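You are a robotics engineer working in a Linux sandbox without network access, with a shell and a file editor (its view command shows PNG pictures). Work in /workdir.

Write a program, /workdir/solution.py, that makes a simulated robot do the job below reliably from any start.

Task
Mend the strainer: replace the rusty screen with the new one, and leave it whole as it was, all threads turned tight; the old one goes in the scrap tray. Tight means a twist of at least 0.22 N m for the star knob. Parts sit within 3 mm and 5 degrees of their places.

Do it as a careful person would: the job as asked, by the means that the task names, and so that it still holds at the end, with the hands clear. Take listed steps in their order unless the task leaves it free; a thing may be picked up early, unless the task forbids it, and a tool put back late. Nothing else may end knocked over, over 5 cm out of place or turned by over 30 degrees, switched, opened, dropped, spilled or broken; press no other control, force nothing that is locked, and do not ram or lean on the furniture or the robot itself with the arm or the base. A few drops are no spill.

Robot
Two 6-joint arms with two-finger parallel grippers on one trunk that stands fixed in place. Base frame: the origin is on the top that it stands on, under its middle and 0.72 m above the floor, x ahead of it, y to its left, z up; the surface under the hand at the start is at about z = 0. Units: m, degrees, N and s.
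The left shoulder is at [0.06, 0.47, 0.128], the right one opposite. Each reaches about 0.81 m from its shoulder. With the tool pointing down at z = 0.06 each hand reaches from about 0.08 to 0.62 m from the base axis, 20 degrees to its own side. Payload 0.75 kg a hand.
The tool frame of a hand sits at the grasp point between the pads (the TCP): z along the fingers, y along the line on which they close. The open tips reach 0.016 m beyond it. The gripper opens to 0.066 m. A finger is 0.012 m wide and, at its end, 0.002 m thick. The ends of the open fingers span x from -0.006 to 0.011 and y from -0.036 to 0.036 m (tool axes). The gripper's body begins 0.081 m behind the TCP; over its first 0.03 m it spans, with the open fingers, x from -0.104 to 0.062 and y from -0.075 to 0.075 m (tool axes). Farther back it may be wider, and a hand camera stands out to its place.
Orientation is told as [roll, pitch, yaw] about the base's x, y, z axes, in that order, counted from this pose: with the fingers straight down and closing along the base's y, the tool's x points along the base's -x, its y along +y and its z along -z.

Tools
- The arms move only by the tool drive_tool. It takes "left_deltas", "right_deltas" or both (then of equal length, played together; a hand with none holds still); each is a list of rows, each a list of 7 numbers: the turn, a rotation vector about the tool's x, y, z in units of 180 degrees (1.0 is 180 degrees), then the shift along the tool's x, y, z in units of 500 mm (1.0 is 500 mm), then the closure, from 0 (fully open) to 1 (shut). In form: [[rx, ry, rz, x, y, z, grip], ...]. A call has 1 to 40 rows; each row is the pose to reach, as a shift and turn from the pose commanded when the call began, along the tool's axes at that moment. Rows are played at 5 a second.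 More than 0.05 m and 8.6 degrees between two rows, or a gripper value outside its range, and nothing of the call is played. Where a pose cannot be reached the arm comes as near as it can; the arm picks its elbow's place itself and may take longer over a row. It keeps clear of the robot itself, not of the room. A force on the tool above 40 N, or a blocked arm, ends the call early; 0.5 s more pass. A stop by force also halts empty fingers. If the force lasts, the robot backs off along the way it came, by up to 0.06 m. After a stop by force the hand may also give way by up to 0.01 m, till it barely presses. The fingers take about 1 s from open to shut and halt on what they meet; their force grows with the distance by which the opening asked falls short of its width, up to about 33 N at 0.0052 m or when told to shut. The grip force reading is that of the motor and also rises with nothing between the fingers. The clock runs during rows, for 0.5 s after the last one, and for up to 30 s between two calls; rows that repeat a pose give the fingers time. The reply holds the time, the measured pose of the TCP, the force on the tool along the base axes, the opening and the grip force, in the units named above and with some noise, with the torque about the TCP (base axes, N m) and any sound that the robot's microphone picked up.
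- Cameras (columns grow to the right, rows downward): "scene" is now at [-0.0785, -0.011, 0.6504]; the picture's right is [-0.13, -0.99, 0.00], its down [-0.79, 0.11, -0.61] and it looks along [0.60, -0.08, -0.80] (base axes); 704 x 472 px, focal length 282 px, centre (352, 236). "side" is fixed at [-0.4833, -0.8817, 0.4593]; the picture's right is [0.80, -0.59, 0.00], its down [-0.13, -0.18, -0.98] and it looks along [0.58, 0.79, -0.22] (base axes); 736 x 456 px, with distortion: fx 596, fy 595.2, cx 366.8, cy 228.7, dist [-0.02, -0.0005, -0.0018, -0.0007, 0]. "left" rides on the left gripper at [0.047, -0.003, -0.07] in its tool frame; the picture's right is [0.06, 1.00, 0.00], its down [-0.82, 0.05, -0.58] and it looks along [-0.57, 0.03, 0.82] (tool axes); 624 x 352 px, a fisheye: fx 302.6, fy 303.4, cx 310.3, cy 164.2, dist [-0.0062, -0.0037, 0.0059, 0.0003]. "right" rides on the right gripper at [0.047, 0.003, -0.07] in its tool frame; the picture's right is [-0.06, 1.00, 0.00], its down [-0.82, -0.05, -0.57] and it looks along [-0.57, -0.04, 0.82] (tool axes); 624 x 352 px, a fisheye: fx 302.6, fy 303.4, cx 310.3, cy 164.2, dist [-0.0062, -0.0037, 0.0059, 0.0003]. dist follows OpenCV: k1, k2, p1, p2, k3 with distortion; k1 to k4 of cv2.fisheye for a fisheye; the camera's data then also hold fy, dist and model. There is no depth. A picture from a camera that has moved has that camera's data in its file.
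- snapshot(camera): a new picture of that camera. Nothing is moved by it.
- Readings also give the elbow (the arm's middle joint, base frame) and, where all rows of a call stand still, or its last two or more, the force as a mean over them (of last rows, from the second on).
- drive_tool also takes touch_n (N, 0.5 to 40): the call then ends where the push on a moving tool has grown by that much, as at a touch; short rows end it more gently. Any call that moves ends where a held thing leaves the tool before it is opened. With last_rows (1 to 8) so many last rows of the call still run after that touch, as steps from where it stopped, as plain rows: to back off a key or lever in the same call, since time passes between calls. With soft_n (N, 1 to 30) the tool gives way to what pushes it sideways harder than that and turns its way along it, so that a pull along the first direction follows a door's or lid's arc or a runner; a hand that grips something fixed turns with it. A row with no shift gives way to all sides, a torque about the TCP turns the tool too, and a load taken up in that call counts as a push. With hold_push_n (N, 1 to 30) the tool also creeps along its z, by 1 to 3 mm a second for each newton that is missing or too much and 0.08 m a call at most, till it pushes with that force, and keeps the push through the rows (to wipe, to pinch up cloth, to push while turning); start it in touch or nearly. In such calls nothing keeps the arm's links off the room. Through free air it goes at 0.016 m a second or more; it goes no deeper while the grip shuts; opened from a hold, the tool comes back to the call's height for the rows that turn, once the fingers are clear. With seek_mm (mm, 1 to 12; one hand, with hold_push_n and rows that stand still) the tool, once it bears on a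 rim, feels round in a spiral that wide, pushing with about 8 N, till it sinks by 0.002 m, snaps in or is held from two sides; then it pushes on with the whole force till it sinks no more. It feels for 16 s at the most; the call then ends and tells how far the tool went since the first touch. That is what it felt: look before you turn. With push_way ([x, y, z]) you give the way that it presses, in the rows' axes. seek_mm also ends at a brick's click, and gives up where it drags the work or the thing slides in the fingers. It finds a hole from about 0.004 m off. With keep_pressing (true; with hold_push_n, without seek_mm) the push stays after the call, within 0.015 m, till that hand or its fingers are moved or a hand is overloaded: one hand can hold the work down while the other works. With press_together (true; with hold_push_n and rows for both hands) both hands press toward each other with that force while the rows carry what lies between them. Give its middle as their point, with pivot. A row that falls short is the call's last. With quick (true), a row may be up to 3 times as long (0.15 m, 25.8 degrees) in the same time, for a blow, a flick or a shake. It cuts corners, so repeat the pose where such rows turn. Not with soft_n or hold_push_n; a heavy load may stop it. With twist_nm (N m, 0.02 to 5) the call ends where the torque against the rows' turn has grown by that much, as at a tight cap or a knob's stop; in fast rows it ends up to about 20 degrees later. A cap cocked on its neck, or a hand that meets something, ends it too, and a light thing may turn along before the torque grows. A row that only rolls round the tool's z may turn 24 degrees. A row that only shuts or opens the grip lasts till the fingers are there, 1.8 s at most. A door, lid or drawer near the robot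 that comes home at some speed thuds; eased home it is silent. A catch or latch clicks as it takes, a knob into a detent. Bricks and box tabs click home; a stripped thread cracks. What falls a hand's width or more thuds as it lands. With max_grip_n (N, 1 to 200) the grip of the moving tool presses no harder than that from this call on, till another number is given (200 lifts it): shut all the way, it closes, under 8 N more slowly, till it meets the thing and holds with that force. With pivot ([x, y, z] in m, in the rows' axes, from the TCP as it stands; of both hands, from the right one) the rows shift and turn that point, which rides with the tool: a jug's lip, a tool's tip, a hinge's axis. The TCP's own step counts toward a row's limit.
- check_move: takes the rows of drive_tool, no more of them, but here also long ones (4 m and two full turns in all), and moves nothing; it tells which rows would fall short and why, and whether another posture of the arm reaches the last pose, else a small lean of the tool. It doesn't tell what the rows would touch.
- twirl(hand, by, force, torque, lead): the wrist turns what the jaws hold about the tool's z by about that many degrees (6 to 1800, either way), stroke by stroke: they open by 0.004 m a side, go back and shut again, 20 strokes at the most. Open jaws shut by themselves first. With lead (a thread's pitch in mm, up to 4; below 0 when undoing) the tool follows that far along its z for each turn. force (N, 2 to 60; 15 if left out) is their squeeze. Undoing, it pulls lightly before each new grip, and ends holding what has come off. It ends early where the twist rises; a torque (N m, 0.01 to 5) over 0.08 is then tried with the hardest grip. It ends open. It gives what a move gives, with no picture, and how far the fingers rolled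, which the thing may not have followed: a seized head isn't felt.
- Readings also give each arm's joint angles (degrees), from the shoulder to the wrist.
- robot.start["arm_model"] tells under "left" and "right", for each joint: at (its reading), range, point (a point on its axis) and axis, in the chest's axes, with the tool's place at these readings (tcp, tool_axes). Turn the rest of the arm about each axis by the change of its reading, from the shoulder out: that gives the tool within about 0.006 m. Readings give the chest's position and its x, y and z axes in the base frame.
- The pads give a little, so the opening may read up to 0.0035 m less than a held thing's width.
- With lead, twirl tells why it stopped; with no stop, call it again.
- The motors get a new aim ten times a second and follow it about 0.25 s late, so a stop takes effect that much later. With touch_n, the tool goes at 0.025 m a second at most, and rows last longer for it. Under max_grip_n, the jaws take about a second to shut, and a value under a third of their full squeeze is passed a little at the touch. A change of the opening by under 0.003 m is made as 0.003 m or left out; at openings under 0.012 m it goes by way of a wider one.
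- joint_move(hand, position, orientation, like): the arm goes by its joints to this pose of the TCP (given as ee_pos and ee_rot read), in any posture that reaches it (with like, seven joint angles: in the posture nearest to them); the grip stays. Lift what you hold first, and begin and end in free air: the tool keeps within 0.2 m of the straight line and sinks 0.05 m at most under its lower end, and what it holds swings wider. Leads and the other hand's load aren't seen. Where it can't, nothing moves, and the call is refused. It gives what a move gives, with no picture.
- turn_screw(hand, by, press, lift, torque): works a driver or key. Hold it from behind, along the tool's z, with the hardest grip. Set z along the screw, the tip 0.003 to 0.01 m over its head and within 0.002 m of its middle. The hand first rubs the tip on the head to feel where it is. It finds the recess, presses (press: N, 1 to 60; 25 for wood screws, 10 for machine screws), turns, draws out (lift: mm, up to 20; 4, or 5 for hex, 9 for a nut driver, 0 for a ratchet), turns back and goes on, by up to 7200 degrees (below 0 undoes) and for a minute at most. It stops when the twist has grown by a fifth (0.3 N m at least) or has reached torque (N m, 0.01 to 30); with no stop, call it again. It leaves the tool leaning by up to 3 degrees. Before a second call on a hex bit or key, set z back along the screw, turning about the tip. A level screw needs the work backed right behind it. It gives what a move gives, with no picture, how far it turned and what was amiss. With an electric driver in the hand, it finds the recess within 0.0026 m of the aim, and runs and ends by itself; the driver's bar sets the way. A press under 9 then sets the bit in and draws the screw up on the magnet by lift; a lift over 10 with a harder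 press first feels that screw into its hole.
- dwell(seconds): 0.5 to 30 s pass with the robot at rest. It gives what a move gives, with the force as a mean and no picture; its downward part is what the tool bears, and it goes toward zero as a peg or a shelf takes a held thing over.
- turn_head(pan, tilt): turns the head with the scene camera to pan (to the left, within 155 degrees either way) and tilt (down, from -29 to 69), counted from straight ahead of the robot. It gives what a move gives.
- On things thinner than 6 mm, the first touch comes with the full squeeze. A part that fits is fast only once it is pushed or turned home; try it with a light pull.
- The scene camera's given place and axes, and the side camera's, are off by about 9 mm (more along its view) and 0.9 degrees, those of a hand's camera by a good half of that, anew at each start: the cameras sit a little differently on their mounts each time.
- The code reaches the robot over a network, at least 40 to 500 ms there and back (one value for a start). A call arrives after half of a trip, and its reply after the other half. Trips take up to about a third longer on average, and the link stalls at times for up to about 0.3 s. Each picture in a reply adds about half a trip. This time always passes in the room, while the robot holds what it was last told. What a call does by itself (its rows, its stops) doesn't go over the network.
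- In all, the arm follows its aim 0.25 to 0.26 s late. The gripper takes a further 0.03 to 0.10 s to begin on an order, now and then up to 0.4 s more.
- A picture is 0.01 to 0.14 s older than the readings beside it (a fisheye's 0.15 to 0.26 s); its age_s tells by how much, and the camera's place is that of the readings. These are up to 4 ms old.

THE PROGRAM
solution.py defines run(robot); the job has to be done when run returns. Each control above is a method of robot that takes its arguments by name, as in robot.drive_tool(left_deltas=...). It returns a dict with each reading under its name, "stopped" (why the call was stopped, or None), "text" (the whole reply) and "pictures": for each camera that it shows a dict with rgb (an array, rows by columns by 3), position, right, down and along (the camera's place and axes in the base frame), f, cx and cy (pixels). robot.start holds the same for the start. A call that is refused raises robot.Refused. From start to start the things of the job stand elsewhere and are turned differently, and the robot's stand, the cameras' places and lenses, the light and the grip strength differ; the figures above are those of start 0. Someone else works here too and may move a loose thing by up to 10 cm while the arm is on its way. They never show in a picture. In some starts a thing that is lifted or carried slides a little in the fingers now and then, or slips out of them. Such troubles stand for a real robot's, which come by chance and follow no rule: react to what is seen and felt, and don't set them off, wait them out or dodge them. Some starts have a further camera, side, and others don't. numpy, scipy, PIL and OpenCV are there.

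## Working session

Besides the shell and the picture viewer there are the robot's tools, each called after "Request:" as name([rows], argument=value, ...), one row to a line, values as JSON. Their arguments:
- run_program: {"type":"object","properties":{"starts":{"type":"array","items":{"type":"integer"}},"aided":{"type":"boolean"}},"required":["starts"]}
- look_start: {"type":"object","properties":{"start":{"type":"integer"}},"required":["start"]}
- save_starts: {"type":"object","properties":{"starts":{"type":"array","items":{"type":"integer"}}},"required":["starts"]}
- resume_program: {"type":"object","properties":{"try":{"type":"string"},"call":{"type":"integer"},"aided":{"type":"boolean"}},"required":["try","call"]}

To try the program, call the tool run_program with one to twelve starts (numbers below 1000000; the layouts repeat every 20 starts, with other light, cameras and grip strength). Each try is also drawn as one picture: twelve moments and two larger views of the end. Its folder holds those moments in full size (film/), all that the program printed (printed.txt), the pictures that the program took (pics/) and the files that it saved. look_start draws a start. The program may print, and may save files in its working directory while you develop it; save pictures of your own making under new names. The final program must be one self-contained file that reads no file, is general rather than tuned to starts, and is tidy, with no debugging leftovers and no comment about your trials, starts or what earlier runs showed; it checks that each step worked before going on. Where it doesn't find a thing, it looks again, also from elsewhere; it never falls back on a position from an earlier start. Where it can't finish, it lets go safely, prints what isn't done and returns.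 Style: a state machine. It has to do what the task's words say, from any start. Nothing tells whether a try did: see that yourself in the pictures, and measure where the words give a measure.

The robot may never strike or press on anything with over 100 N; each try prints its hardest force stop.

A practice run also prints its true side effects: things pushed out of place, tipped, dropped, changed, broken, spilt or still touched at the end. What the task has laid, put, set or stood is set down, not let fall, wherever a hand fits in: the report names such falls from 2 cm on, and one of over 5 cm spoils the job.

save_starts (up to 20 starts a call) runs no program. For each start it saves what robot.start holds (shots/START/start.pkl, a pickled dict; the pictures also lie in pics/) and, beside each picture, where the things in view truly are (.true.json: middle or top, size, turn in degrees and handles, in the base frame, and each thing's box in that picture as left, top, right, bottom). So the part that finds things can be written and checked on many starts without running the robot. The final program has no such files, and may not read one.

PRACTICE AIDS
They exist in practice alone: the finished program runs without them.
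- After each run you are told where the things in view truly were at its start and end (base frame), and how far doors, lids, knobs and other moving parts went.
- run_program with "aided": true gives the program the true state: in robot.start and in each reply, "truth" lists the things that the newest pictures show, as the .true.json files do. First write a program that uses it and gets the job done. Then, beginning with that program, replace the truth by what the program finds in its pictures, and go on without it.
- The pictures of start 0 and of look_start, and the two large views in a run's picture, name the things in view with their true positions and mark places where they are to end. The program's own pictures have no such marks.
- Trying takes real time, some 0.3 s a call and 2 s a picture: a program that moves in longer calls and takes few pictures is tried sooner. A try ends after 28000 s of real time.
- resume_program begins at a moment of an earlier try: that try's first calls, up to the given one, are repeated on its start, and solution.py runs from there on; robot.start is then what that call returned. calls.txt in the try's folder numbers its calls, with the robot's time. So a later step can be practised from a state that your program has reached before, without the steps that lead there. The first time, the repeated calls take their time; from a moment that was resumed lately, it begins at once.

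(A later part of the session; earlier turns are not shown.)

View /workdir/view/sc0.png

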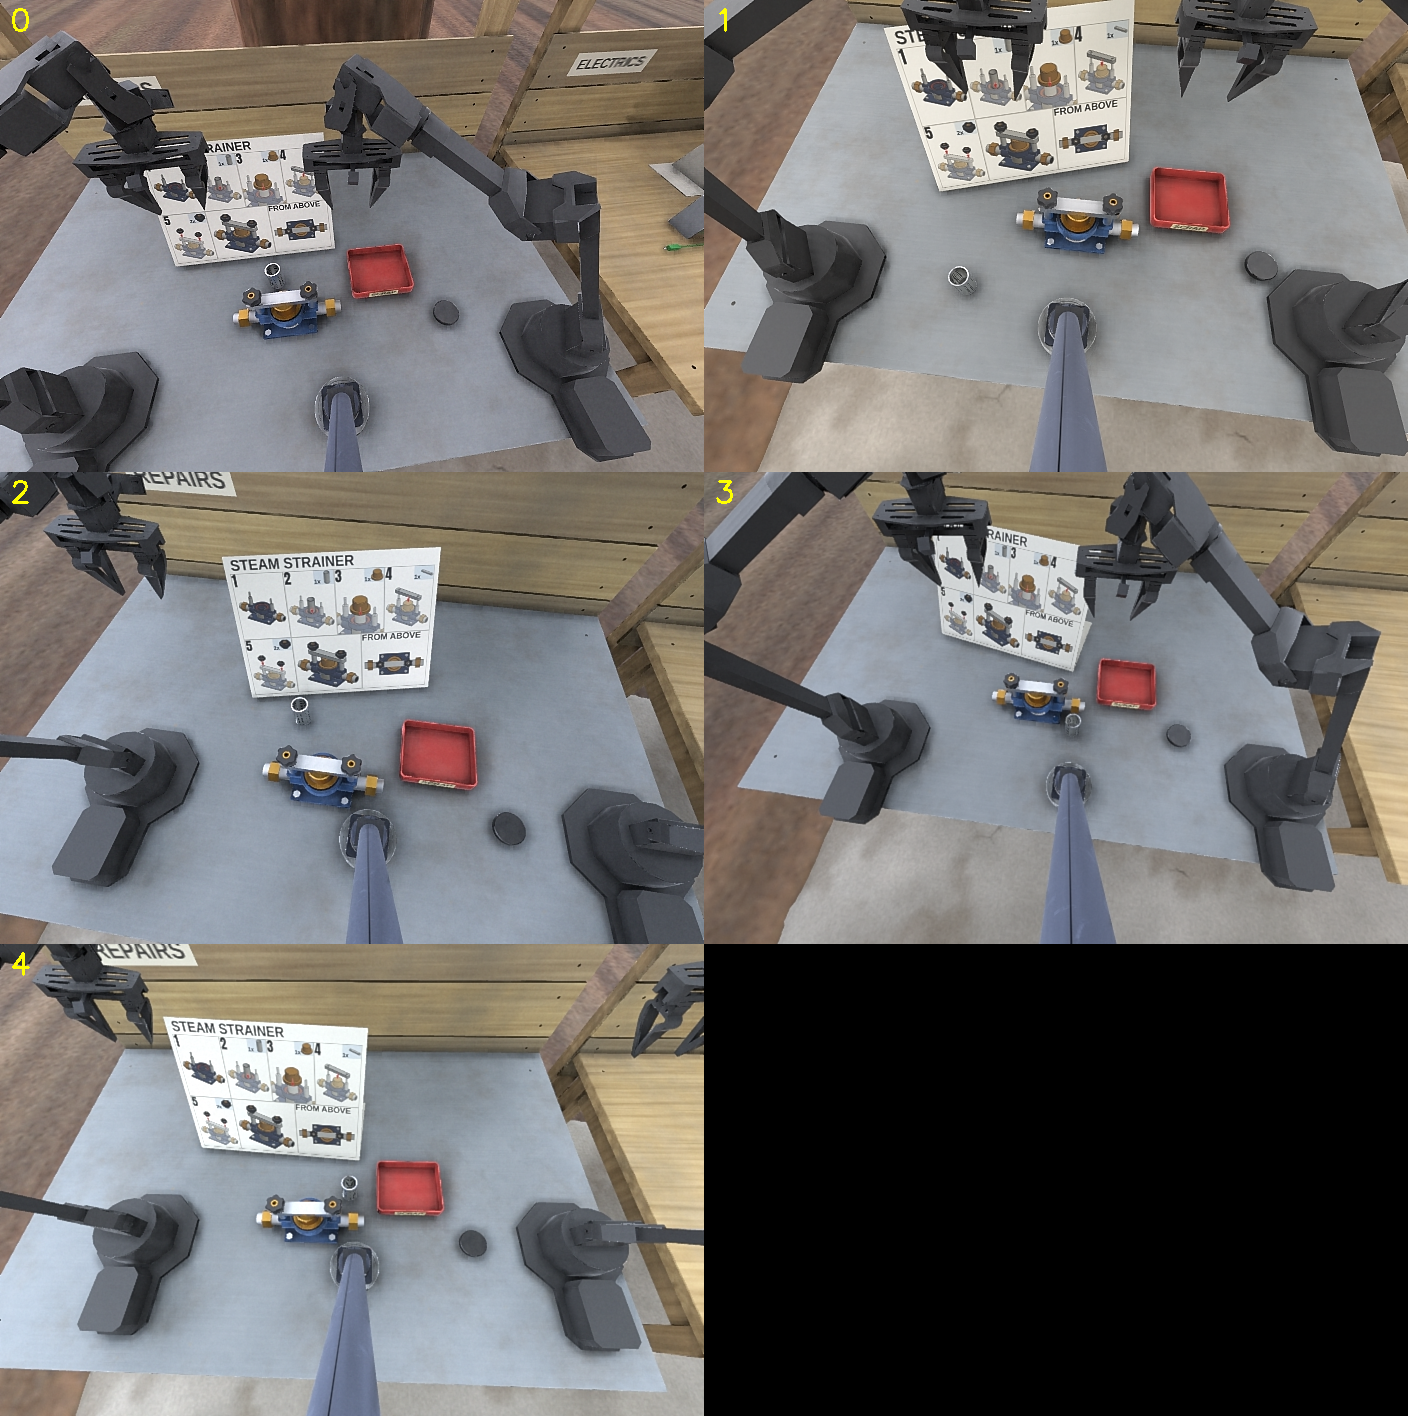

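View /workdir/view/sc1.png

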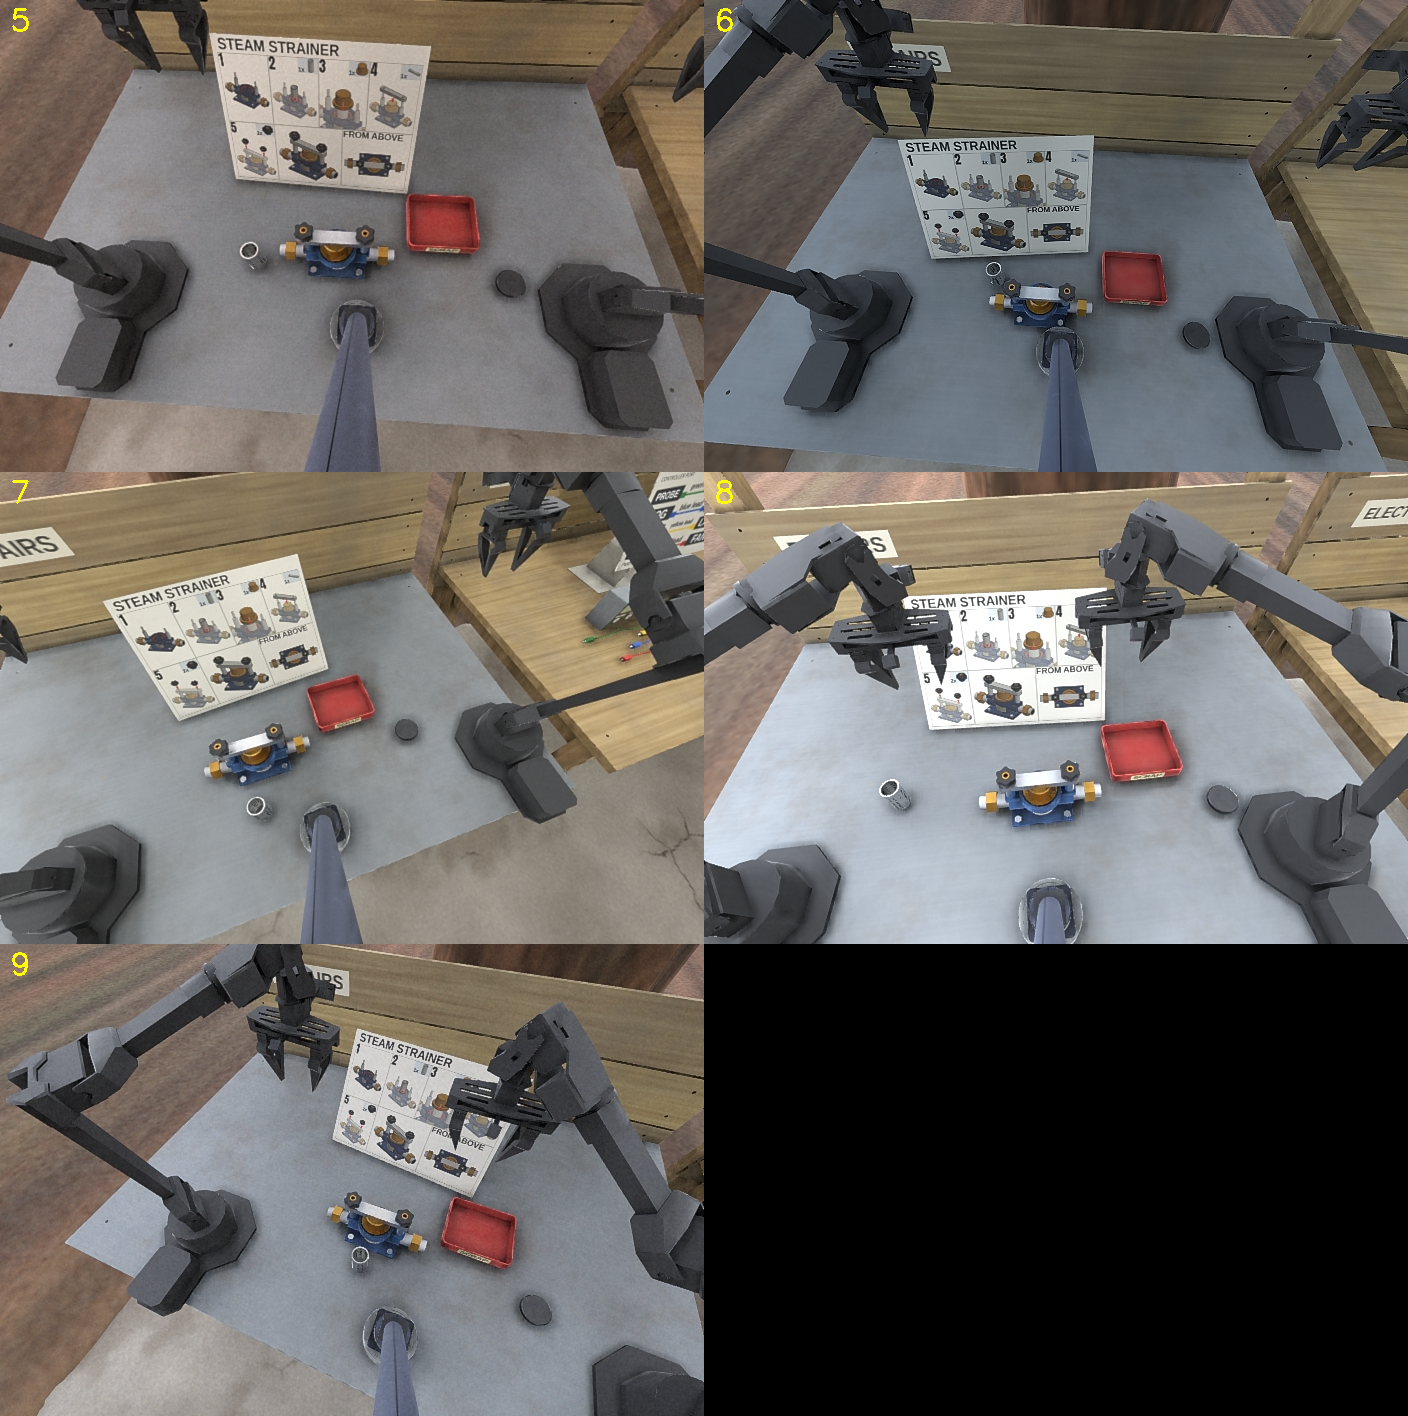

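```bash
mkdir -p /workdir/dev && cd /workdir && cat > dev/base.py <<'EOF'
import numpy as np, cv2, pickle, time
from scipy.spatial.transform import Rotation as Rot
R0 = np.diag([-1.0, 1.0, -1.0])
def rpy2R(rpy): return Rot.from_euler('xyz', rpy, degrees=True).as_matrix() @ R0
def R2rpy(R): return Rot.from_matrix(R @ R0).as_euler('xyz', degrees=True)
LOG = []
class Bot:
    def __init__(s, robot):
        s.r = robot; s.last = robot.start; s.grip = {'left': 0.0, 'right': 0.0}
    def call(s, name, **kw):
        out = getattr(s.r, name)(**kw)
        LOG.append((name, kw, out))
        if 'left_ee_pos' in out: s.last = out
        return out
    def pose(s, h): return np.array(s.last[h + '_ee_pos']), rpy2R(s.last[h + '_ee_rot'])
    def rel(s, h, dp, dR=np.eye(3), grip=None, step=0.03, astep=7.0, hold=0, **kw):
        """dp, dR in base axes"""
        p, R = s.pose(h)
        t = R.T @ np.asarray(dp, float); rv = R.T @ Rot.from_matrix(dR).as_rotvec()
        n = int(max(1, np.ceil(np.linalg.norm(t) / step), np.ceil(np.degrees(np.linalg.norm(rv)) / astep)))
        if grip is not None: s.grip[h] = grip
        rows = [list(map(float, np.r_[rv / np.pi * k / n, t / 0.5 * k / n, s.grip[h]])) for k in list(range(1, n + 1)) + [n] * hold]
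        return s.call('drive_tool', **{h + '_deltas': rows}, **kw)
    def go(s, h, pos, R=None, **kw):
        p, Rc = s.pose(h)
        if R is None: R = Rc
        return s.rel(h, np.asarray(pos) - p, R @ Rc.T, **kw)
    def snap(s, cam):
        return s.call('snapshot', camera=cam)
    def show(s, h, tag=''):
        l = s.last
        print(tag, l['clock'], l[h+'_ee_pos'], l[h+'_ee_rot'], 'F', l[h+'_ft_force'], 'T', l[h+'_torque'], 'w', l[h+'_width'], l[h+'_gripper_force'], l[h+'_joint angles'], l['stopped'])
def save(name='log.pkl'):
    pickle.dump(LOG, open(name, 'wb'))
EOF
cat > dev/e1.py <<'EOF'
def run(robot):
    b = Bot(robot)
    try:
        h = 'left'
        S = np.array([0.2, 0.1, 0.0])
        o = b.go(h, [0.17, 0.1, 0.25], rpy2R([0, 0, 0])); print(o['text']); print(o.keys(), o['pictures'].keys())
        o = b.snap('left'); print(o['text']); print(o.keys())
        for pos, rpy in [([0.19, 0.1, 0.19], [0, 0, 0]), ([0.19, 0.1, 0.16], [0, 0, 0]), ([0.2, 0.156, 0.16], [0, 0, 0]),
                         ([0.2, 0.156, 0.17], [0, 0, -60]), ([0.2, 0.17, 0.17], [0, 0, -90]), ([0.2, 0.24, 0.12], [0, -15, -90]),
                         ([0.2, 0.24, 0.2], [0, 0, -90]), ([0.2, 0.2, 0.2], [0, 0, 0]), ([0.3, 0.25, 0.2], [0, -20, 0]), ([0.3, 0.12, 0.2], [0, -20, 0])]:
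            b.go(h, pos, rpy2R(rpy)); b.show(h, str(pos))
            b.snap('left')
    finally:
        save()
EOF
cat dev/base.py dev/e1.py > solution.py
```

```text
(no output)
```

Request:
run_program(starts=[7], aided=true)

```text
start 7: the program ran to its end; ended at 28 s after 22 calls; force stops 0; side effects: none; picture: runs/002_start7/film.png
truly, at the start (base frame, m): new screen middle [0.081, 0.118, 0.034], turned -120.0 degrees; strainer cover middle [0.2, 0.1, 0.075], turned -90.0 degrees; clamp bar middle [0.2, 0.1, 0.1], turned -90.0 degrees; star knob middle [0.2, 0.156, 0.118], turned -90.0 degrees; star knob middle [0.2, 0.044, 0.118], turned -90.0 degrees; scrap tray top [0.29, -0.125, 0.004], turned -90.0 degrees; burner cap middle [0.16, -0.26, 0.009], turned -102.0 degrees; leaflet middle [0.496, 0.088, 0.133], turned -84.0 degrees
truly, at the end (base frame, m): new screen middle [0.081, 0.118, 0.034], turned -120.0 degrees; strainer cover middle [0.2, 0.1, 0.075], turned -90.0 degrees; clamp bar middle [0.2, 0.1, 0.1], turned -90.0 degrees; star knob middle [0.2, 0.156, 0.118], turned -90.0 degrees; star knob middle [0.2, 0.044, 0.118], turned -90.0 degrees; scrap tray top [0.29, -0.125, 0.004], turned -90.0 degrees; leaflet middle [0.496, 0.088, 0.133], turned -84.0 degrees; scrap tray middle [0.29, -0.125, 0.015], turned -90.0 degrees; burner cap middle [0.16, -0.26, 0.009], turned -102.0 degrees
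e: 0.1
right_joint angles: [0.0, -19.2, 0.0, 90.8, 0.0, 109.0, 0.0]
right_elbow: [0.0169, -0.4699, 0.431]
left joints allow a turn about the tool's z of: [240.0, -100.0]
chest position: [0.0001, 0.0001, 0.1281]
chest axes: [[1.0, 0.0, 0.0], [0.0, 1.0, 0.0], [0.0, 0.0, 1.0]]
head pan, tilt: [-19.2, 58.4]
dict_keys(['stopped', 'text', 'clock', 'left_ee_pos', 'left_ee_rot', 'left_ft_force', 'left_torque', 'left_width', 'left_gripper_force', 'left_joint angles', 'left_elbow', 'right_ee_pos', 'right_ee_rot', 'right_ft_force', 'right_torque', 'right_width', 'right_gripper_force', 'right_joint angles', 'right_elbow', "left joints allow a turn about the tool's z of", 'chest position', 'chest axes', 'head pan, tilt', 'truth', 'pictures']) dict_keys([])
taken
dict_keys(['stopped', 'text', 'taken', 'truth', 'pictures'])
[0.19, 0.1, 0.19] 5.5 [0.1899, 0.0954, 0.1962] [-0.3, -0.6, -0.1] F [-0.7, -1.2, 3.8] T [0.24, 0.05, 0.04] w 0.0661 0.1 [71.1, 7.0, 0.0, 87.4, -0.4, 85.2, 71.0] None
[0.19, 0.1, 0.16] 7.3 [0.19, 0.1002, 0.1601] [-0.4, -0.2, 0.0] F [0.6, -1.8, 4.5] T [0.23, 0.01, 0.01] w 0.0661 0.0 [70.6, 7.1, 0.0, 94.2, 0.0, 78.3, 70.6] None
[0.2, 0.156, 0.16] 9.2 [0.1984, 0.1551, 0.1489] [1.7, 1.0, -0.1] F [3.7, -10.5, 1.2] T [0.24, 0.05, 0.01] w 0.0661 0.1 [66.1, 0.4, 0.0, 104.9, 0.2, 76.6, 65.9] None
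[0.2, 0.156, 0.17] 12.4 [0.1996, 0.1588, 0.1648] [0.1, 0.6, -59.4] F [-0.7, -0.6, -5.8] T [-0.21, -0.15, 0.02] w 0.0661 0.0 [65.9, -1.7, 0.0, 104.2, 0.0, 78.1, 6.4] None
[0.2, 0.17, 0.17] 14.7 [0.2002, 0.1665, 0.1756] [0.4, -0.8, -90.3] F [3.4, -9.4, 2.0] T [-0.04, 0.05, 0.05] w 0.0661 0.2 [65.2, -4.4, 0.0, 105.2, 0.0, 78.3, -25.1] None
[0.2, 0.24, 0.12] 17.0 [0.2005, 0.2411, 0.1217] [-0.4, -15.2, -89.8] F [5.2, -7.3, 1.6] T [0.26, 0.12, -0.02] w 0.0661 0.0 [51.2, -20.7, 0.0, 133.3, 11.7, 56.3, -44.3] None
[0.2, 0.24, 0.2] 18.9 [0.1985, 0.2456, 0.2019] [0.4, -1.3, -89.9] F [-2.9, 6.3, -4.2] T [-0.23, -0.08, -0.03] w 0.0661 0.0 [58.1, -18.6, 0.0, 114.3, 0.3, 83.1, -31.8] None
[0.2, 0.2, 0.2] 23.0 [0.2004, 0.1999, 0.2001] [0.3, -0.4, -0.4] F [-2.4, 7.4, -4.6] T [-0.07, -0.05, 0.0] w 0.0661 0.1 [62.8, -9.9, 0.0, 106.4, -0.4, 83.7, 62.4] None
[0.3, 0.25, 0.2] 25.1 [0.3, 0.2435, 0.1941] [0.8, -18.6, -0.2] F [5.5, -7.7, 2.9] T [0.15, 0.17, 0.11] w 0.0661 0.1 [52.4, -12.5, 0.0, 112.1, -16.0, 70.1, 56.4] None
[0.3, 0.12, 0.2] 27.6 [0.2998, 0.1259, 0.2077] [-0.7, -20.8, 0.4] F [-4.1, 9.3, -4.9] T [-0.19, -0.02, -0.13] w 0.0661 0.1 [63.7, 4.5, 0.0, 90.9, -19.0, 75.4, 67.3] None
```

```bash
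cd /workdir; ls runs/002_start7 runs/002_start7/pics; head -40 runs/002_start7/printed.txt; cat runs/002_start7/calls.txt | head -8; cat > dev/mont.py <<'EOF'
import sys,cv2,numpy as np,glob
def mont(files,out,cols=2,scale=1.0,crop=None):
    ims=[]
    for f in files:
        im=cv2.imread(f) if isinstance(f,str) else f
        if crop: im=im[crop[1]:crop[3],crop[0]:crop[2]]
        im=cv2.resize(im,None,fx=scale,fy=scale,interpolation=cv2.INTER_CUBIC if scale>=1 else cv2.INTER_AREA)
        if isinstance(f,str): cv2.putText(im,f.split('/')[-1][:-4],(4,14),0,0.45,(0,255,255),1)
        ims.append(im)
    H=max(i.shape[0] for i in ims);W=max(i.shape[1] for i in ims)
    ims=[cv2.copyMakeBorder(i,0,H-i.shape[0],0,W-i.shape[1],0) for i in ims]
    while len(ims)%cols: ims.append(np.zeros_like(ims[0]))
    cv2.imwrite(out,np.vstack([np.hstack(ims[i:i+cols]) for i in range(0,len(ims),cols)]))
if __name__=='__main__':
    out,cols,scale=sys.argv[1],int(sys.argv[2]),float(sys.argv[3])
    rest=sys.argv[4:];crop=None
    if ',' in rest[0] and '/' not in rest[0]: crop=[int(x) for x in rest[0].split(',')];rest=rest[1:]
    mont(rest,out,cols,scale,crop)
EOF
python3 dev/mont.py view/a.png 2 1 $(ls runs/002_start7/pics/*left.png | tail -11 | head -8)
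```

```text
runs/002_start7:
calls.txt
film
film.png
log.pkl
pics
printed.txt
solution.py

runs/002_start7/pics:
000_left.json
000_left.png
000_right.json
000_right.png
000_scene.json
000_scene.png
000_side.json
000_side.png
002_left.json
002_left.png
005_left.json
005_left.png
007_left.json
007_left.png
009_left.json
009_left.png
012_left.json
012_left.png
014_left.json
014_left.png
016_left.json
016_left.png
019_left.json
019_left.png
021_left.json
021_left.png
024_left.json
024_left.png
026_left.json
026_left.png
clock: 3.6
left_ee_pos: [0.1706, 0.1032, 0.2461]
left_ee_rot: [0.8, -0.4, -0.1]
left_ft_force: [-2.6, 10.1, -6.3]
left_torque: [-0.06, 0.01, -0.03]
left_width: 0.0661
left_gripper_force: 0.1
left_joint angles: [73.5, 5.1, 0.0, 80.2, -0.6, 95.3, 73.3]
left_elbow: [0.084, 0.3871, 0.4211]
right_ee_pos: [0.3002, -0.47, 0.3262]
right_ee_rot: [0.0, 0.5, -0.1]
right_ft_force: [0.4, 0.6, -0.7]
right_torque: [-0.04, -0.07, -0.01]
right_width: 0.0661
right_gripper_force: 0.1
right_joint angles: [0.0, -19.2, 0.0, 90.8, 0.0, 109.0, 0.0]
right_elbow: [0.0169, -0.4699, 0.431]
left joints allow a turn about the tool's z of: [240.0, -100.0]
chest position: [0.0001, 0.0001, 0.1281]
chest axes: [[1.0, 0.0, 0.0], [0.0, 1.0, 0.0], [0.0, 0.0, 1.0]]
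head pan, tilt: [-19.2, 58.4]
dict_keys(['stopped', 'text', 'clock', 'left_ee_pos', 'left_ee_rot', 'left_ft_force', 'left_torque', 'left_width', 'left_gripper_force', 'left_joint angles', 'left_elbow', 'right_ee_pos', 'right_ee_rot', 'right_ft_force', 'right_torque', 'right_width', 'right_gripper_force', 'right_joint angles', 'right_elbow', "left joints allow a turn about the tool's z of", 'chest position', 'chest axes', 'head pan, tilt', 'truth', 'pictures']) dict_keys([])
taken
dict_keys(['stopped', 'text', 'taken', 'truth', 'pictures'])
[0.19, 0.1, 0.19] 5.5 [0.1899, 0.0954, 0.1962] [-0.3, -0.6, -0.1] F [-0.7, -1.2, 3.8] T [0.24, 0.05, 0.04] w 0.0661 0.1 [71.1, 7.0, 0.0, 87.4, -0.4, 85.2, 71.0] None
[0.19, 0.1, 0.16] 7.3 [0.19, 0.1002, 0.1601] [-0.4, -0.2, 0.0] F [0.6, -1.8, 4.5] T [0.23, 0.01, 0.01] w 0.0661 0.0 [70.6, 7.1, 0.0, 94.2, 0.0, 78.3, 70.6] None
[0.2, 0.156, 0.16] 9.2 [0.1984, 0.1551, 0.1489] [1.7, 1.0, -0.1] F [3.7, -10.5, 1.2] T [0.24, 0.05, 0.01] w 0.0661 0.1 [66.1, 0.4, 0.0, 104.9, 0.2, 76.6, 65.9] None
[0.2, 0.156, 0.17] 12.4 [0.1996, 0.1588, 0.1648] [0.1, 0.6, -59.4] F [-0.7, -0.6, -5.8] T [-0.21, -0.15, 0.02] w 0.0661 0.0 [65.9, -1.7, 0.0, 104.2, 0.0, 78.1, 6.4] None
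[0.2, 0.17, 0.17] 14.7 [0.2002, 0.1665, 0.1756] [0.4, -0.8, -90.3] F [3.4, -9.4, 2.0] T [-0.04, 0.05, 0.05] w 0.0661 0.2 [65.2, -4.4, 0.0, 105.2, 0.0, 78.3, -25.1] None
[0.2, 0.24, 0.12] 17.0 [0.2005, 0.2411, 0.1217] [-0.4, -15.2, -89.8] F [5.2, -7.3, 1.6] T [0.26, 0.12, -0.02] w 0.0661 0.0 [51.2, -20.7, 0.0, 133.3, 11.7, 56.3, -44.3] None
[0.2, 0.24, 0.2] 18.9 [0.1985, 0.2456, 0.2019] [0.4, -1.3, -89.9] F [-2.9, 6.3, -4.2] T [-0.23, -0.08, -0.03] w 0.0661 0.0 [58.1, -18.6, 0.0, 114.3, 0.3, 83.1, -31.8] None
[0.2, 0.2, 0.2] 23.0 [0.2004, 0.1999, 0.2001] [0.3, -0.4, -0.4] F [-2.4, 7.4, -4.6] T [-0.07, -0.05, 0.0] w 0.0661 0.1 [62.8, -9.9, 0.0, 106.4, -0.4, 83.7, 62.4] None
[0.3, 0.25, 0.2] 25.1 [0.3, 0.2435, 0.1941] [0.8, -18.6, -0.2] F [5.5, -7.7, 2.9] T [0.15, 0.17, 0.11] w 0.0661 0.1 [52.4, -12.5, 0.0, 112.1, -16.0, 70.1, 56.4] None
[0.3, 0.12, 0.2] 27.6 [0.2998, 0.1259, 0.2077] [-0.7, -20.8, 0.4] F [-4.1, 9.3, -4.9] T [-0.19, -0.02, -0.13] w 0.0661 0.1 [63.7, 4.5, 0.0, 90.9, -19.0, 75.4, 67.3] None
1 3.6 s drive_tool
2 4.0 s snapshot
3 5.5 s drive_tool
4 5.8 s snapshot
5 7.3 s drive_tool
6 7.6 s snapshot
7 9.2 s drive_tool
8 9.5 s snapshot
```

View /workdir/view/a.png

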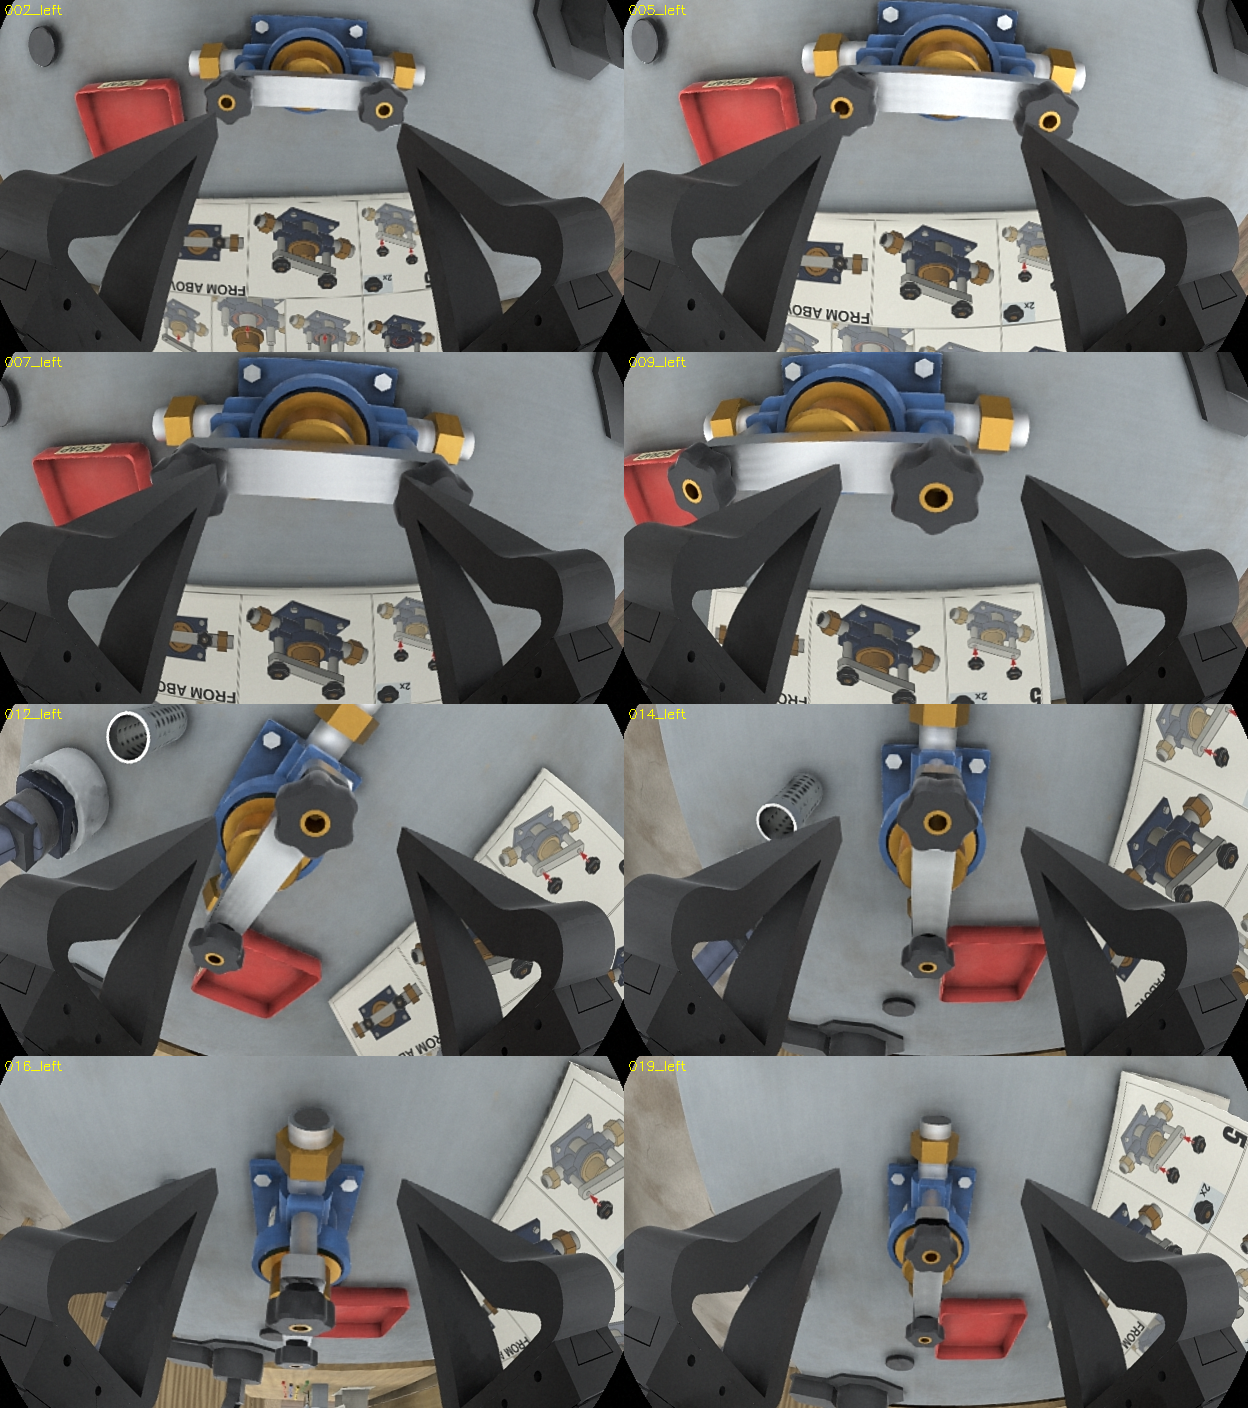

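```bash
cd /workdir; python3 -c "
import cv2,numpy as np
a=cv2.imread('runs/002_start7/pics/024_left.png')[::-1,::-1]
b=cv2.imread('runs/002_start7/pics/026_left.png')[::-1,::-1]
cv2.imwrite('view/a.png',np.vstack([cv2.resize(x[:,60:560],None,fx=2.2,fy=2.2,interpolation=cv2.INTER_CUBIC) for x in (a,b)]))
"
```

```text
(no output)
```

View /workdir/view/a.png

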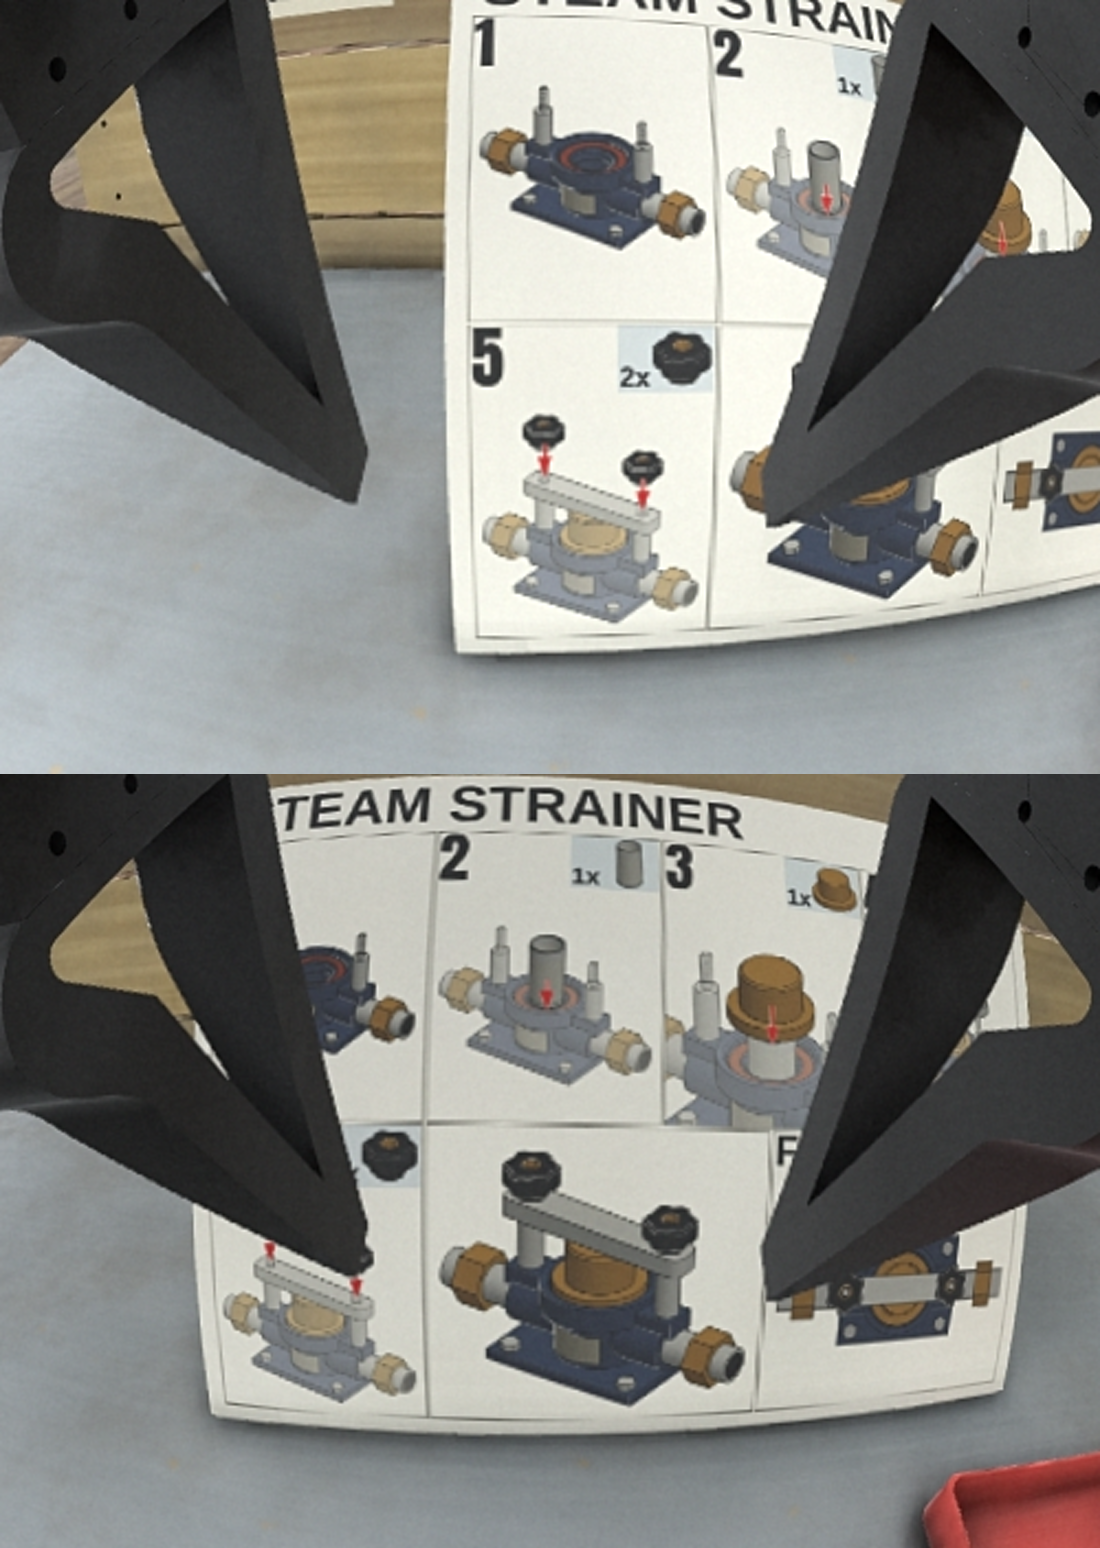

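```bash
cd /workdir
cat > dev/vis.py <<'EOF'
import numpy as np, cv2, pickle
from scipy.spatial.transform import Rotation as Rot
from scipy.optimize import least_squares
R0 = np.diag([-1.0, 1.0, -1.0])
def rpy2R(rpy): return Rot.from_euler('xyz', rpy, degrees=True).as_matrix() @ R0
def R2rpy(R): return Rot.from_matrix(R @ R0).as_euler('xyz', degrees=True)
def T_of(R,p):
    T=np.eye(4);T[:3,:3]=R;T[:3,3]=p;return T
def camT(pic):
    R=np.array([pic['right'],pic['down'],pic['along']],float).T
    u,_,vt=np.linalg.svd(R)
    return T_of(u@vt,pic['position'])
def vecT(v): return T_of(Rot.from_rotvec(v[:3]).as_matrix(),v[3:6])
def Tvec(T): return np.r_[Rot.from_matrix(T[:3,:3]).as_rotvec(),T[:3,3]]
inv=np.linalg.inv
def proj(pic,T,P):
    P=np.asarray(P,float);Q=(P-T[:3,3])@T[:3,:3]
    if pic.get('model')=='fisheye':
        r=np.hypot(Q[...,0],Q[...,1])+1e-12;th=np.arctan2(r,Q[...,2]);k=pic['dist'];t2=th*th
        s=th*(1+t2*(k[0]+t2*(k[1]+t2*(k[2]+t2*k[3]))))/r
    else: s=1/Q[...,2]
    return np.stack([pic['cx']+pic['f']*s*Q[...,0],pic['cy']+pic.get('fy',pic['f'])*s*Q[...,1]],-1)
def rays(pic,uv):
    uv=np.asarray(uv,float);x=(uv[...,0]-pic['cx'])/pic['f'];y=(uv[...,1]-pic['cy'])/pic.get('fy',pic['f'])
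    if pic.get('model')=='fisheye':
        d=np.hypot(x,y)+1e-12;th=d.copy();k=pic['dist']
        for _ in range(6):
            t2=th*th;th=d/(1+t2*(k[0]+t2*(k[1]+t2*(k[2]+t2*k[3]))))
        return np.stack([x/d*np.sin(th),y/d*np.sin(th),np.cos(th)],-1)
    v=np.stack([x,y,np.ones_like(x)],-1);return v/np.linalg.norm(v,axis=-1,keepdims=True)
def onplane(pic,T,uv,z):
    d=rays(pic,uv)@T[:3,:3].T
    return T[:3,3]+d*((z-T[2,3])/d[...,2])[...,None]
def load(run,cam='left'):
    L=pickle.load(open(run+'/log.pkl','rb'));out=[];last=None
    for name,kw,o in L:
        if 'left_ee_pos' in o: last=o
        if name=='snapshot' and kw['camera']==cam: out.append((o['pictures'][cam],last))
    return out
def toolT(o,h='left'): return T_of(rpy2R(o[h+'_ee_rot']),o[h+'_ee_pos'])
def ortho(pic,T,c,z,half=(0.1,0.1),res=0.0005):
    xs=np.arange(-half[0],half[0],res);ys=np.arange(-half[1],half[1],res)
    X,Y=np.meshgrid(c[0]+xs,c[1]+ys,indexing='ij')
    uv=proj(pic,T,np.stack([X,Y,np.full_like(X,z)],-1)).astype(np.float32)
    return cv2.remap(pic['rgb'],uv[...,0],uv[...,1],cv2.INTER_CUBIC)
EOF
cat > dev/t1.py <<'EOF'
from vis import *
from mont import mont
D=load('../runs/002_start7')
ims=[]
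for pic,o in D[:9]:
    T=camT(pic)
    print(np.round(Tvec(inv(toolT(o))@T),4))
    im=pic['rgb'][:,:,::-1].copy()
    for P in [(0.2,0.156,0.13),(0.2,0.044,0.13),(0.081,0.118,0.067)]:
        u=proj(pic,T,P);cv2.drawMarker(im,(int(round(u[0])),int(round(u[1]))),(0,255,0),0,8)
    ims.append(im)
mont([ims[i] for i in (0,3,4,5)],'../view/a.png',2,1)
EOF
cd dev; python3 t1.py
```

```text
[-0.4954 -0.464   1.4581  0.0481 -0.0027 -0.0693]
[-0.4879 -0.4591  1.4577  0.0472 -0.0026 -0.0673]
[-0.491  -0.4601  1.4586  0.0475 -0.0021 -0.0683]
[-4.915e-01 -4.598e-01  1.458e+00  4.750e-02 -1.400e-03 -6.880e-02]
[-0.4885 -0.4623  1.4646  0.0478 -0.0024 -0.0697]
[-0.4891 -0.4614  1.4602  0.048  -0.0029 -0.0695]
[-0.4926 -0.4613  1.46    0.0488 -0.0031 -0.0696]
[-0.4879 -0.4564  1.4593  0.0473 -0.0031 -0.0709]
[-0.4909 -0.4594  1.4592  0.0472 -0.0027 -0.0699]
```

View /workdir/view/a.png

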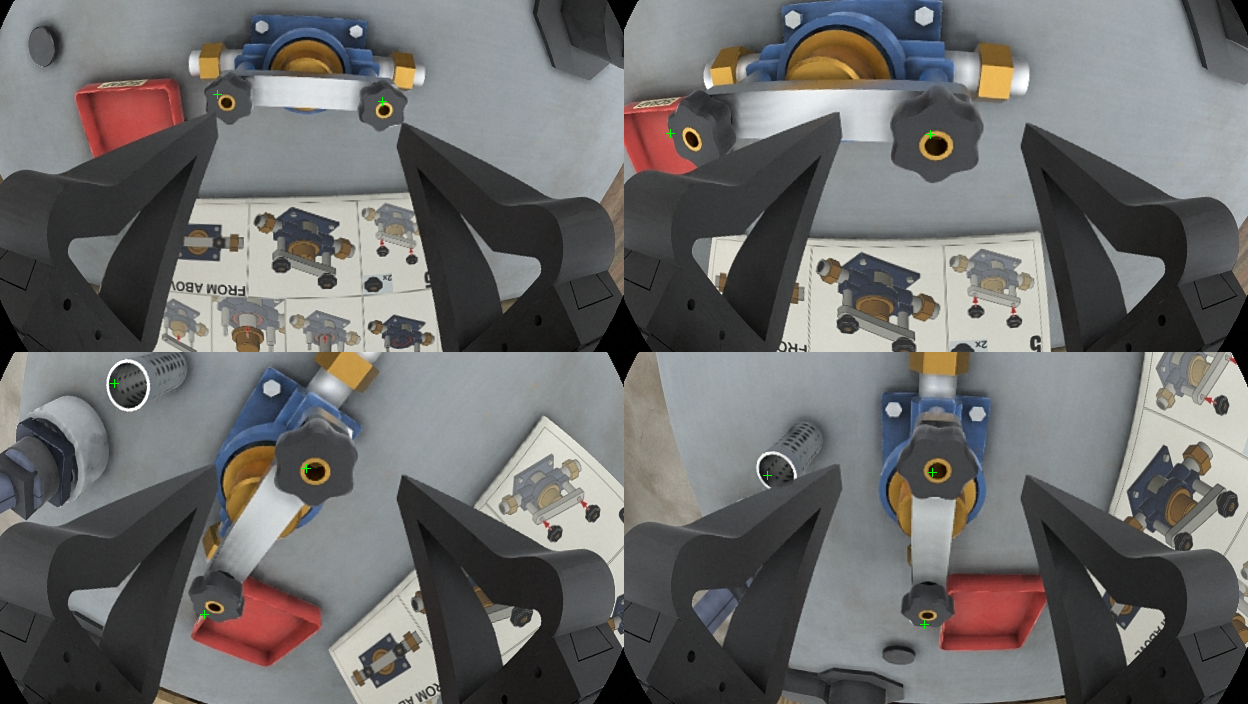

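```bash
cd /workdir; cat > dev/e2.py <<'EOF'
def run(robot):
    b = Bot(robot)
    try:
        h = 'left'
        o = b.go(h, [0.19, 0.14, 0.2], rpy2R([0, 0, 0])); b.show(h,'arr')
        for t in (0.5,0.5,1,2,4):
            b.call('dwell', seconds=t); b.show(h,'dw')
        for ax in (1,0,2):
            for sg in (1,-1):
                for k in range(7):
                    d = np.zeros(3); d[ax] = 0.002*sg
                    b.rel(h, d); b.show(h, f'ax{ax} {sg}')
                b.call('dwell', seconds=1); b.show(h,'dw')
        b.rel(h,[0,0,0],hold=5); b.show(h,'zero')
        b.rel(h,[0,0,0],hold=5); b.show(h,'zero')
        o=b.call('check_move', left_deltas=[[0,0,0,0,-0.6,0,0]]); print(o['text'])
        o=b.call('check_move', left_deltas=[[0,0,0,0,-0.1,0,0]]); print(o['text'],o.keys())
    finally:
        save()
EOF
cat dev/base.py dev/e2.py > solution.py
```

```text
(no output)
```

Request:
run_program(starts=[7])

```text
start 7: the program ran to its end; ended at 77 s after 58 calls; force stops 0; side effects: none; picture: runs/003_start7/film.png
truly, at the start (base frame, m): new screen middle [0.081, 0.118, 0.034], turned -120.0 degrees; strainer cover middle [0.2, 0.1, 0.075], turned -90.0 degrees; clamp bar middle [0.2, 0.1, 0.1], turned -90.0 degrees; star knob middle [0.2, 0.156, 0.118], turned -90.0 degrees; star knob middle [0.2, 0.044, 0.118], turned -90.0 degrees; scrap tray top [0.29, -0.125, 0.004], turned -90.0 degrees; burner cap middle [0.16, -0.26, 0.009], turned -102.0 degrees; leaflet middle [0.496, 0.088, 0.133], turned -84.0 degrees
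truly, at the end (base frame, m): new screen middle [0.081, 0.118, 0.034], turned -120.0 degrees; strainer cover middle [0.2, 0.1, 0.075], turned -90.0 degrees; clamp bar middle [0.2, 0.1, 0.1], turned -90.0 degrees; star knob middle [0.2, 0.156, 0.118], turned -90.0 degrees; star knob middle [0.2, 0.044, 0.118], turned -90.0 degrees; scrap tray top [0.29, -0.125, 0.004], turned -90.0 degrees; leaflet middle [0.496, 0.088, 0.133], turned -84.0 degrees; scrap tray middle [0.29, -0.125, 0.015], turned -90.0 degrees; burner cap middle [0.16, -0.26, 0.009], turned -102.0 degrees
-0.1, -0.1] F [-0.7, 3.0, -5.7] T [-0.26, -0.11, -0.02] w 0.0661 0.1 [68.8, 0.2, 0.0, 95.6, -0.7, 85.8, 68.8] None
ax2 1 58.7 [0.19, 0.1412, 0.2001] [1.8, -0.1, -0.1] F [-1.7, 2.8, -5.8] T [-0.26, -0.12, -0.03] w 0.0661 0.0 [68.8, 0.2, 0.0, 95.2, -0.7, 86.3, 68.8] None
ax2 1 59.7 [0.19, 0.1409, 0.2025] [1.7, -0.1, -0.1] F [-1.2, 4.2, -4.3] T [-0.21, -0.05, 0.0] w 0.0661 0.1 [68.8, 0.2, 0.0, 94.8, -0.7, 86.7, 68.8] None
ax2 1 60.8 [0.1899, 0.1412, 0.2042] [1.8, -0.1, -0.1] F [-0.7, 3.1, -5.7] T [-0.24, -0.1, -0.02] w 0.0661 0.1 [68.8, 0.2, 0.0, 94.4, -0.7, 87.1, 68.8] None
dw 62.6 [0.19, 0.1408, 0.2049] [1.7, -0.1, -0.1] F [-0.2, 2.9, -4.9] T [-0.25, -0.07, -0.03] w 0.0661 0.0 [68.9, 0.1, 0.0, 94.3, -0.7, 87.1, 68.8] None
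ax2 -1 63.7 [0.19, 0.1407, 0.2053] [1.6, -0.2, -0.1] F [0.2, -1.4, -1.4] T [0.09, 0.04, 0.0] w 0.0661 0.0 [68.9, 0.1, 0.0, 94.3, -0.7, 87.1, 68.8] None
ax2 -1 64.8 [0.1903, 0.1398, 0.2053] [1.3, -0.3, -0.1] F [2.1, -6.4, 4.0] T [0.23, 0.12, -0.03] w 0.0661 0.0 [68.9, 0.1, 0.0, 94.3, -0.7, 86.8, 68.8] None
ax2 -1 65.8 [0.1903, 0.1397, 0.2039] [1.3, -0.3, -0.1] F [2.9, -5.8, 3.6] T [0.27, 0.13, -0.01] w 0.0661 0.0 [68.9, 0.1, 0.0, 94.6, -0.7, 86.4, 68.8] None
ax2 -1 66.9 [0.1902, 0.1397, 0.2022] [1.2, -0.3, -0.1] F [3.0, -6.0, 4.7] T [0.26, 0.12, -0.01] w 0.0661 0.0 [68.9, 0.1, 0.0, 94.9, -0.7, 86.1, 68.8] None
ax2 -1 67.9 [0.1903, 0.1396, 0.2007] [1.2, -0.3, -0.1] F [3.4, -6.1, 4.9] T [0.27, 0.09, -0.05] w 0.0661 0.0 [68.9, 0.1, 0.0, 95.2, -0.7, 85.7, 68.8] None
ax2 -1 69.0 [0.1902, 0.1394, 0.1987] [1.1, -0.4, -0.1] F [2.5, -5.1, 3.8] T [0.24, 0.1, -0.01] w 0.0661 0.1 [68.9, 0.1, 0.0, 95.6, -0.7, 85.3, 68.8] None
ax2 -1 70.2 [0.1903, 0.1391, 0.1982] [0.9, -0.4, -0.1] F [1.6, -5.1, 3.9] T [0.27, 0.1, -0.01] w 0.0661 0.1 [68.9, 0.0, 0.0, 95.7, -0.7, 85.0, 68.8] None
dw 72.1 [0.1902, 0.1393, 0.1978] [1.0, -0.4, -0.1] F [2.2, -3.6, 2.9] T [0.25, 0.1, -0.02] w 0.0661 0.1 [68.9, 0.0, 0.0, 95.8, -0.7, 84.9, 68.8] None
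zero 74.2 [0.1901, 0.1394, 0.1973] [1.0, -0.4, -0.1] F [1.8, -3.8, 3.5] T [0.14, 0.09, 0.04] w 0.0661 0.1 [68.9, 0.0, 0.0, 95.9, -0.7, 84.9, 68.8] None
zero 76.2 [0.19, 0.1396, 0.1971] [1.1, -0.4, -0.1] F [0.3, -2.9, 1.4] T [0.14, 0.07, 0.0] w 0.0661 0.0 [68.9, 0.0, 0.0, 95.9, -0.7, 84.9, 68.8] None
left hand would fall short: row 1 (row 1: the arm is stretched; short by 0.105 m and 0.0 degrees; no clear posture reaches the last pose from here)
every row is in reach dict_keys(['stopped', 'text', 'every row is in reach', 'pictures'])
```

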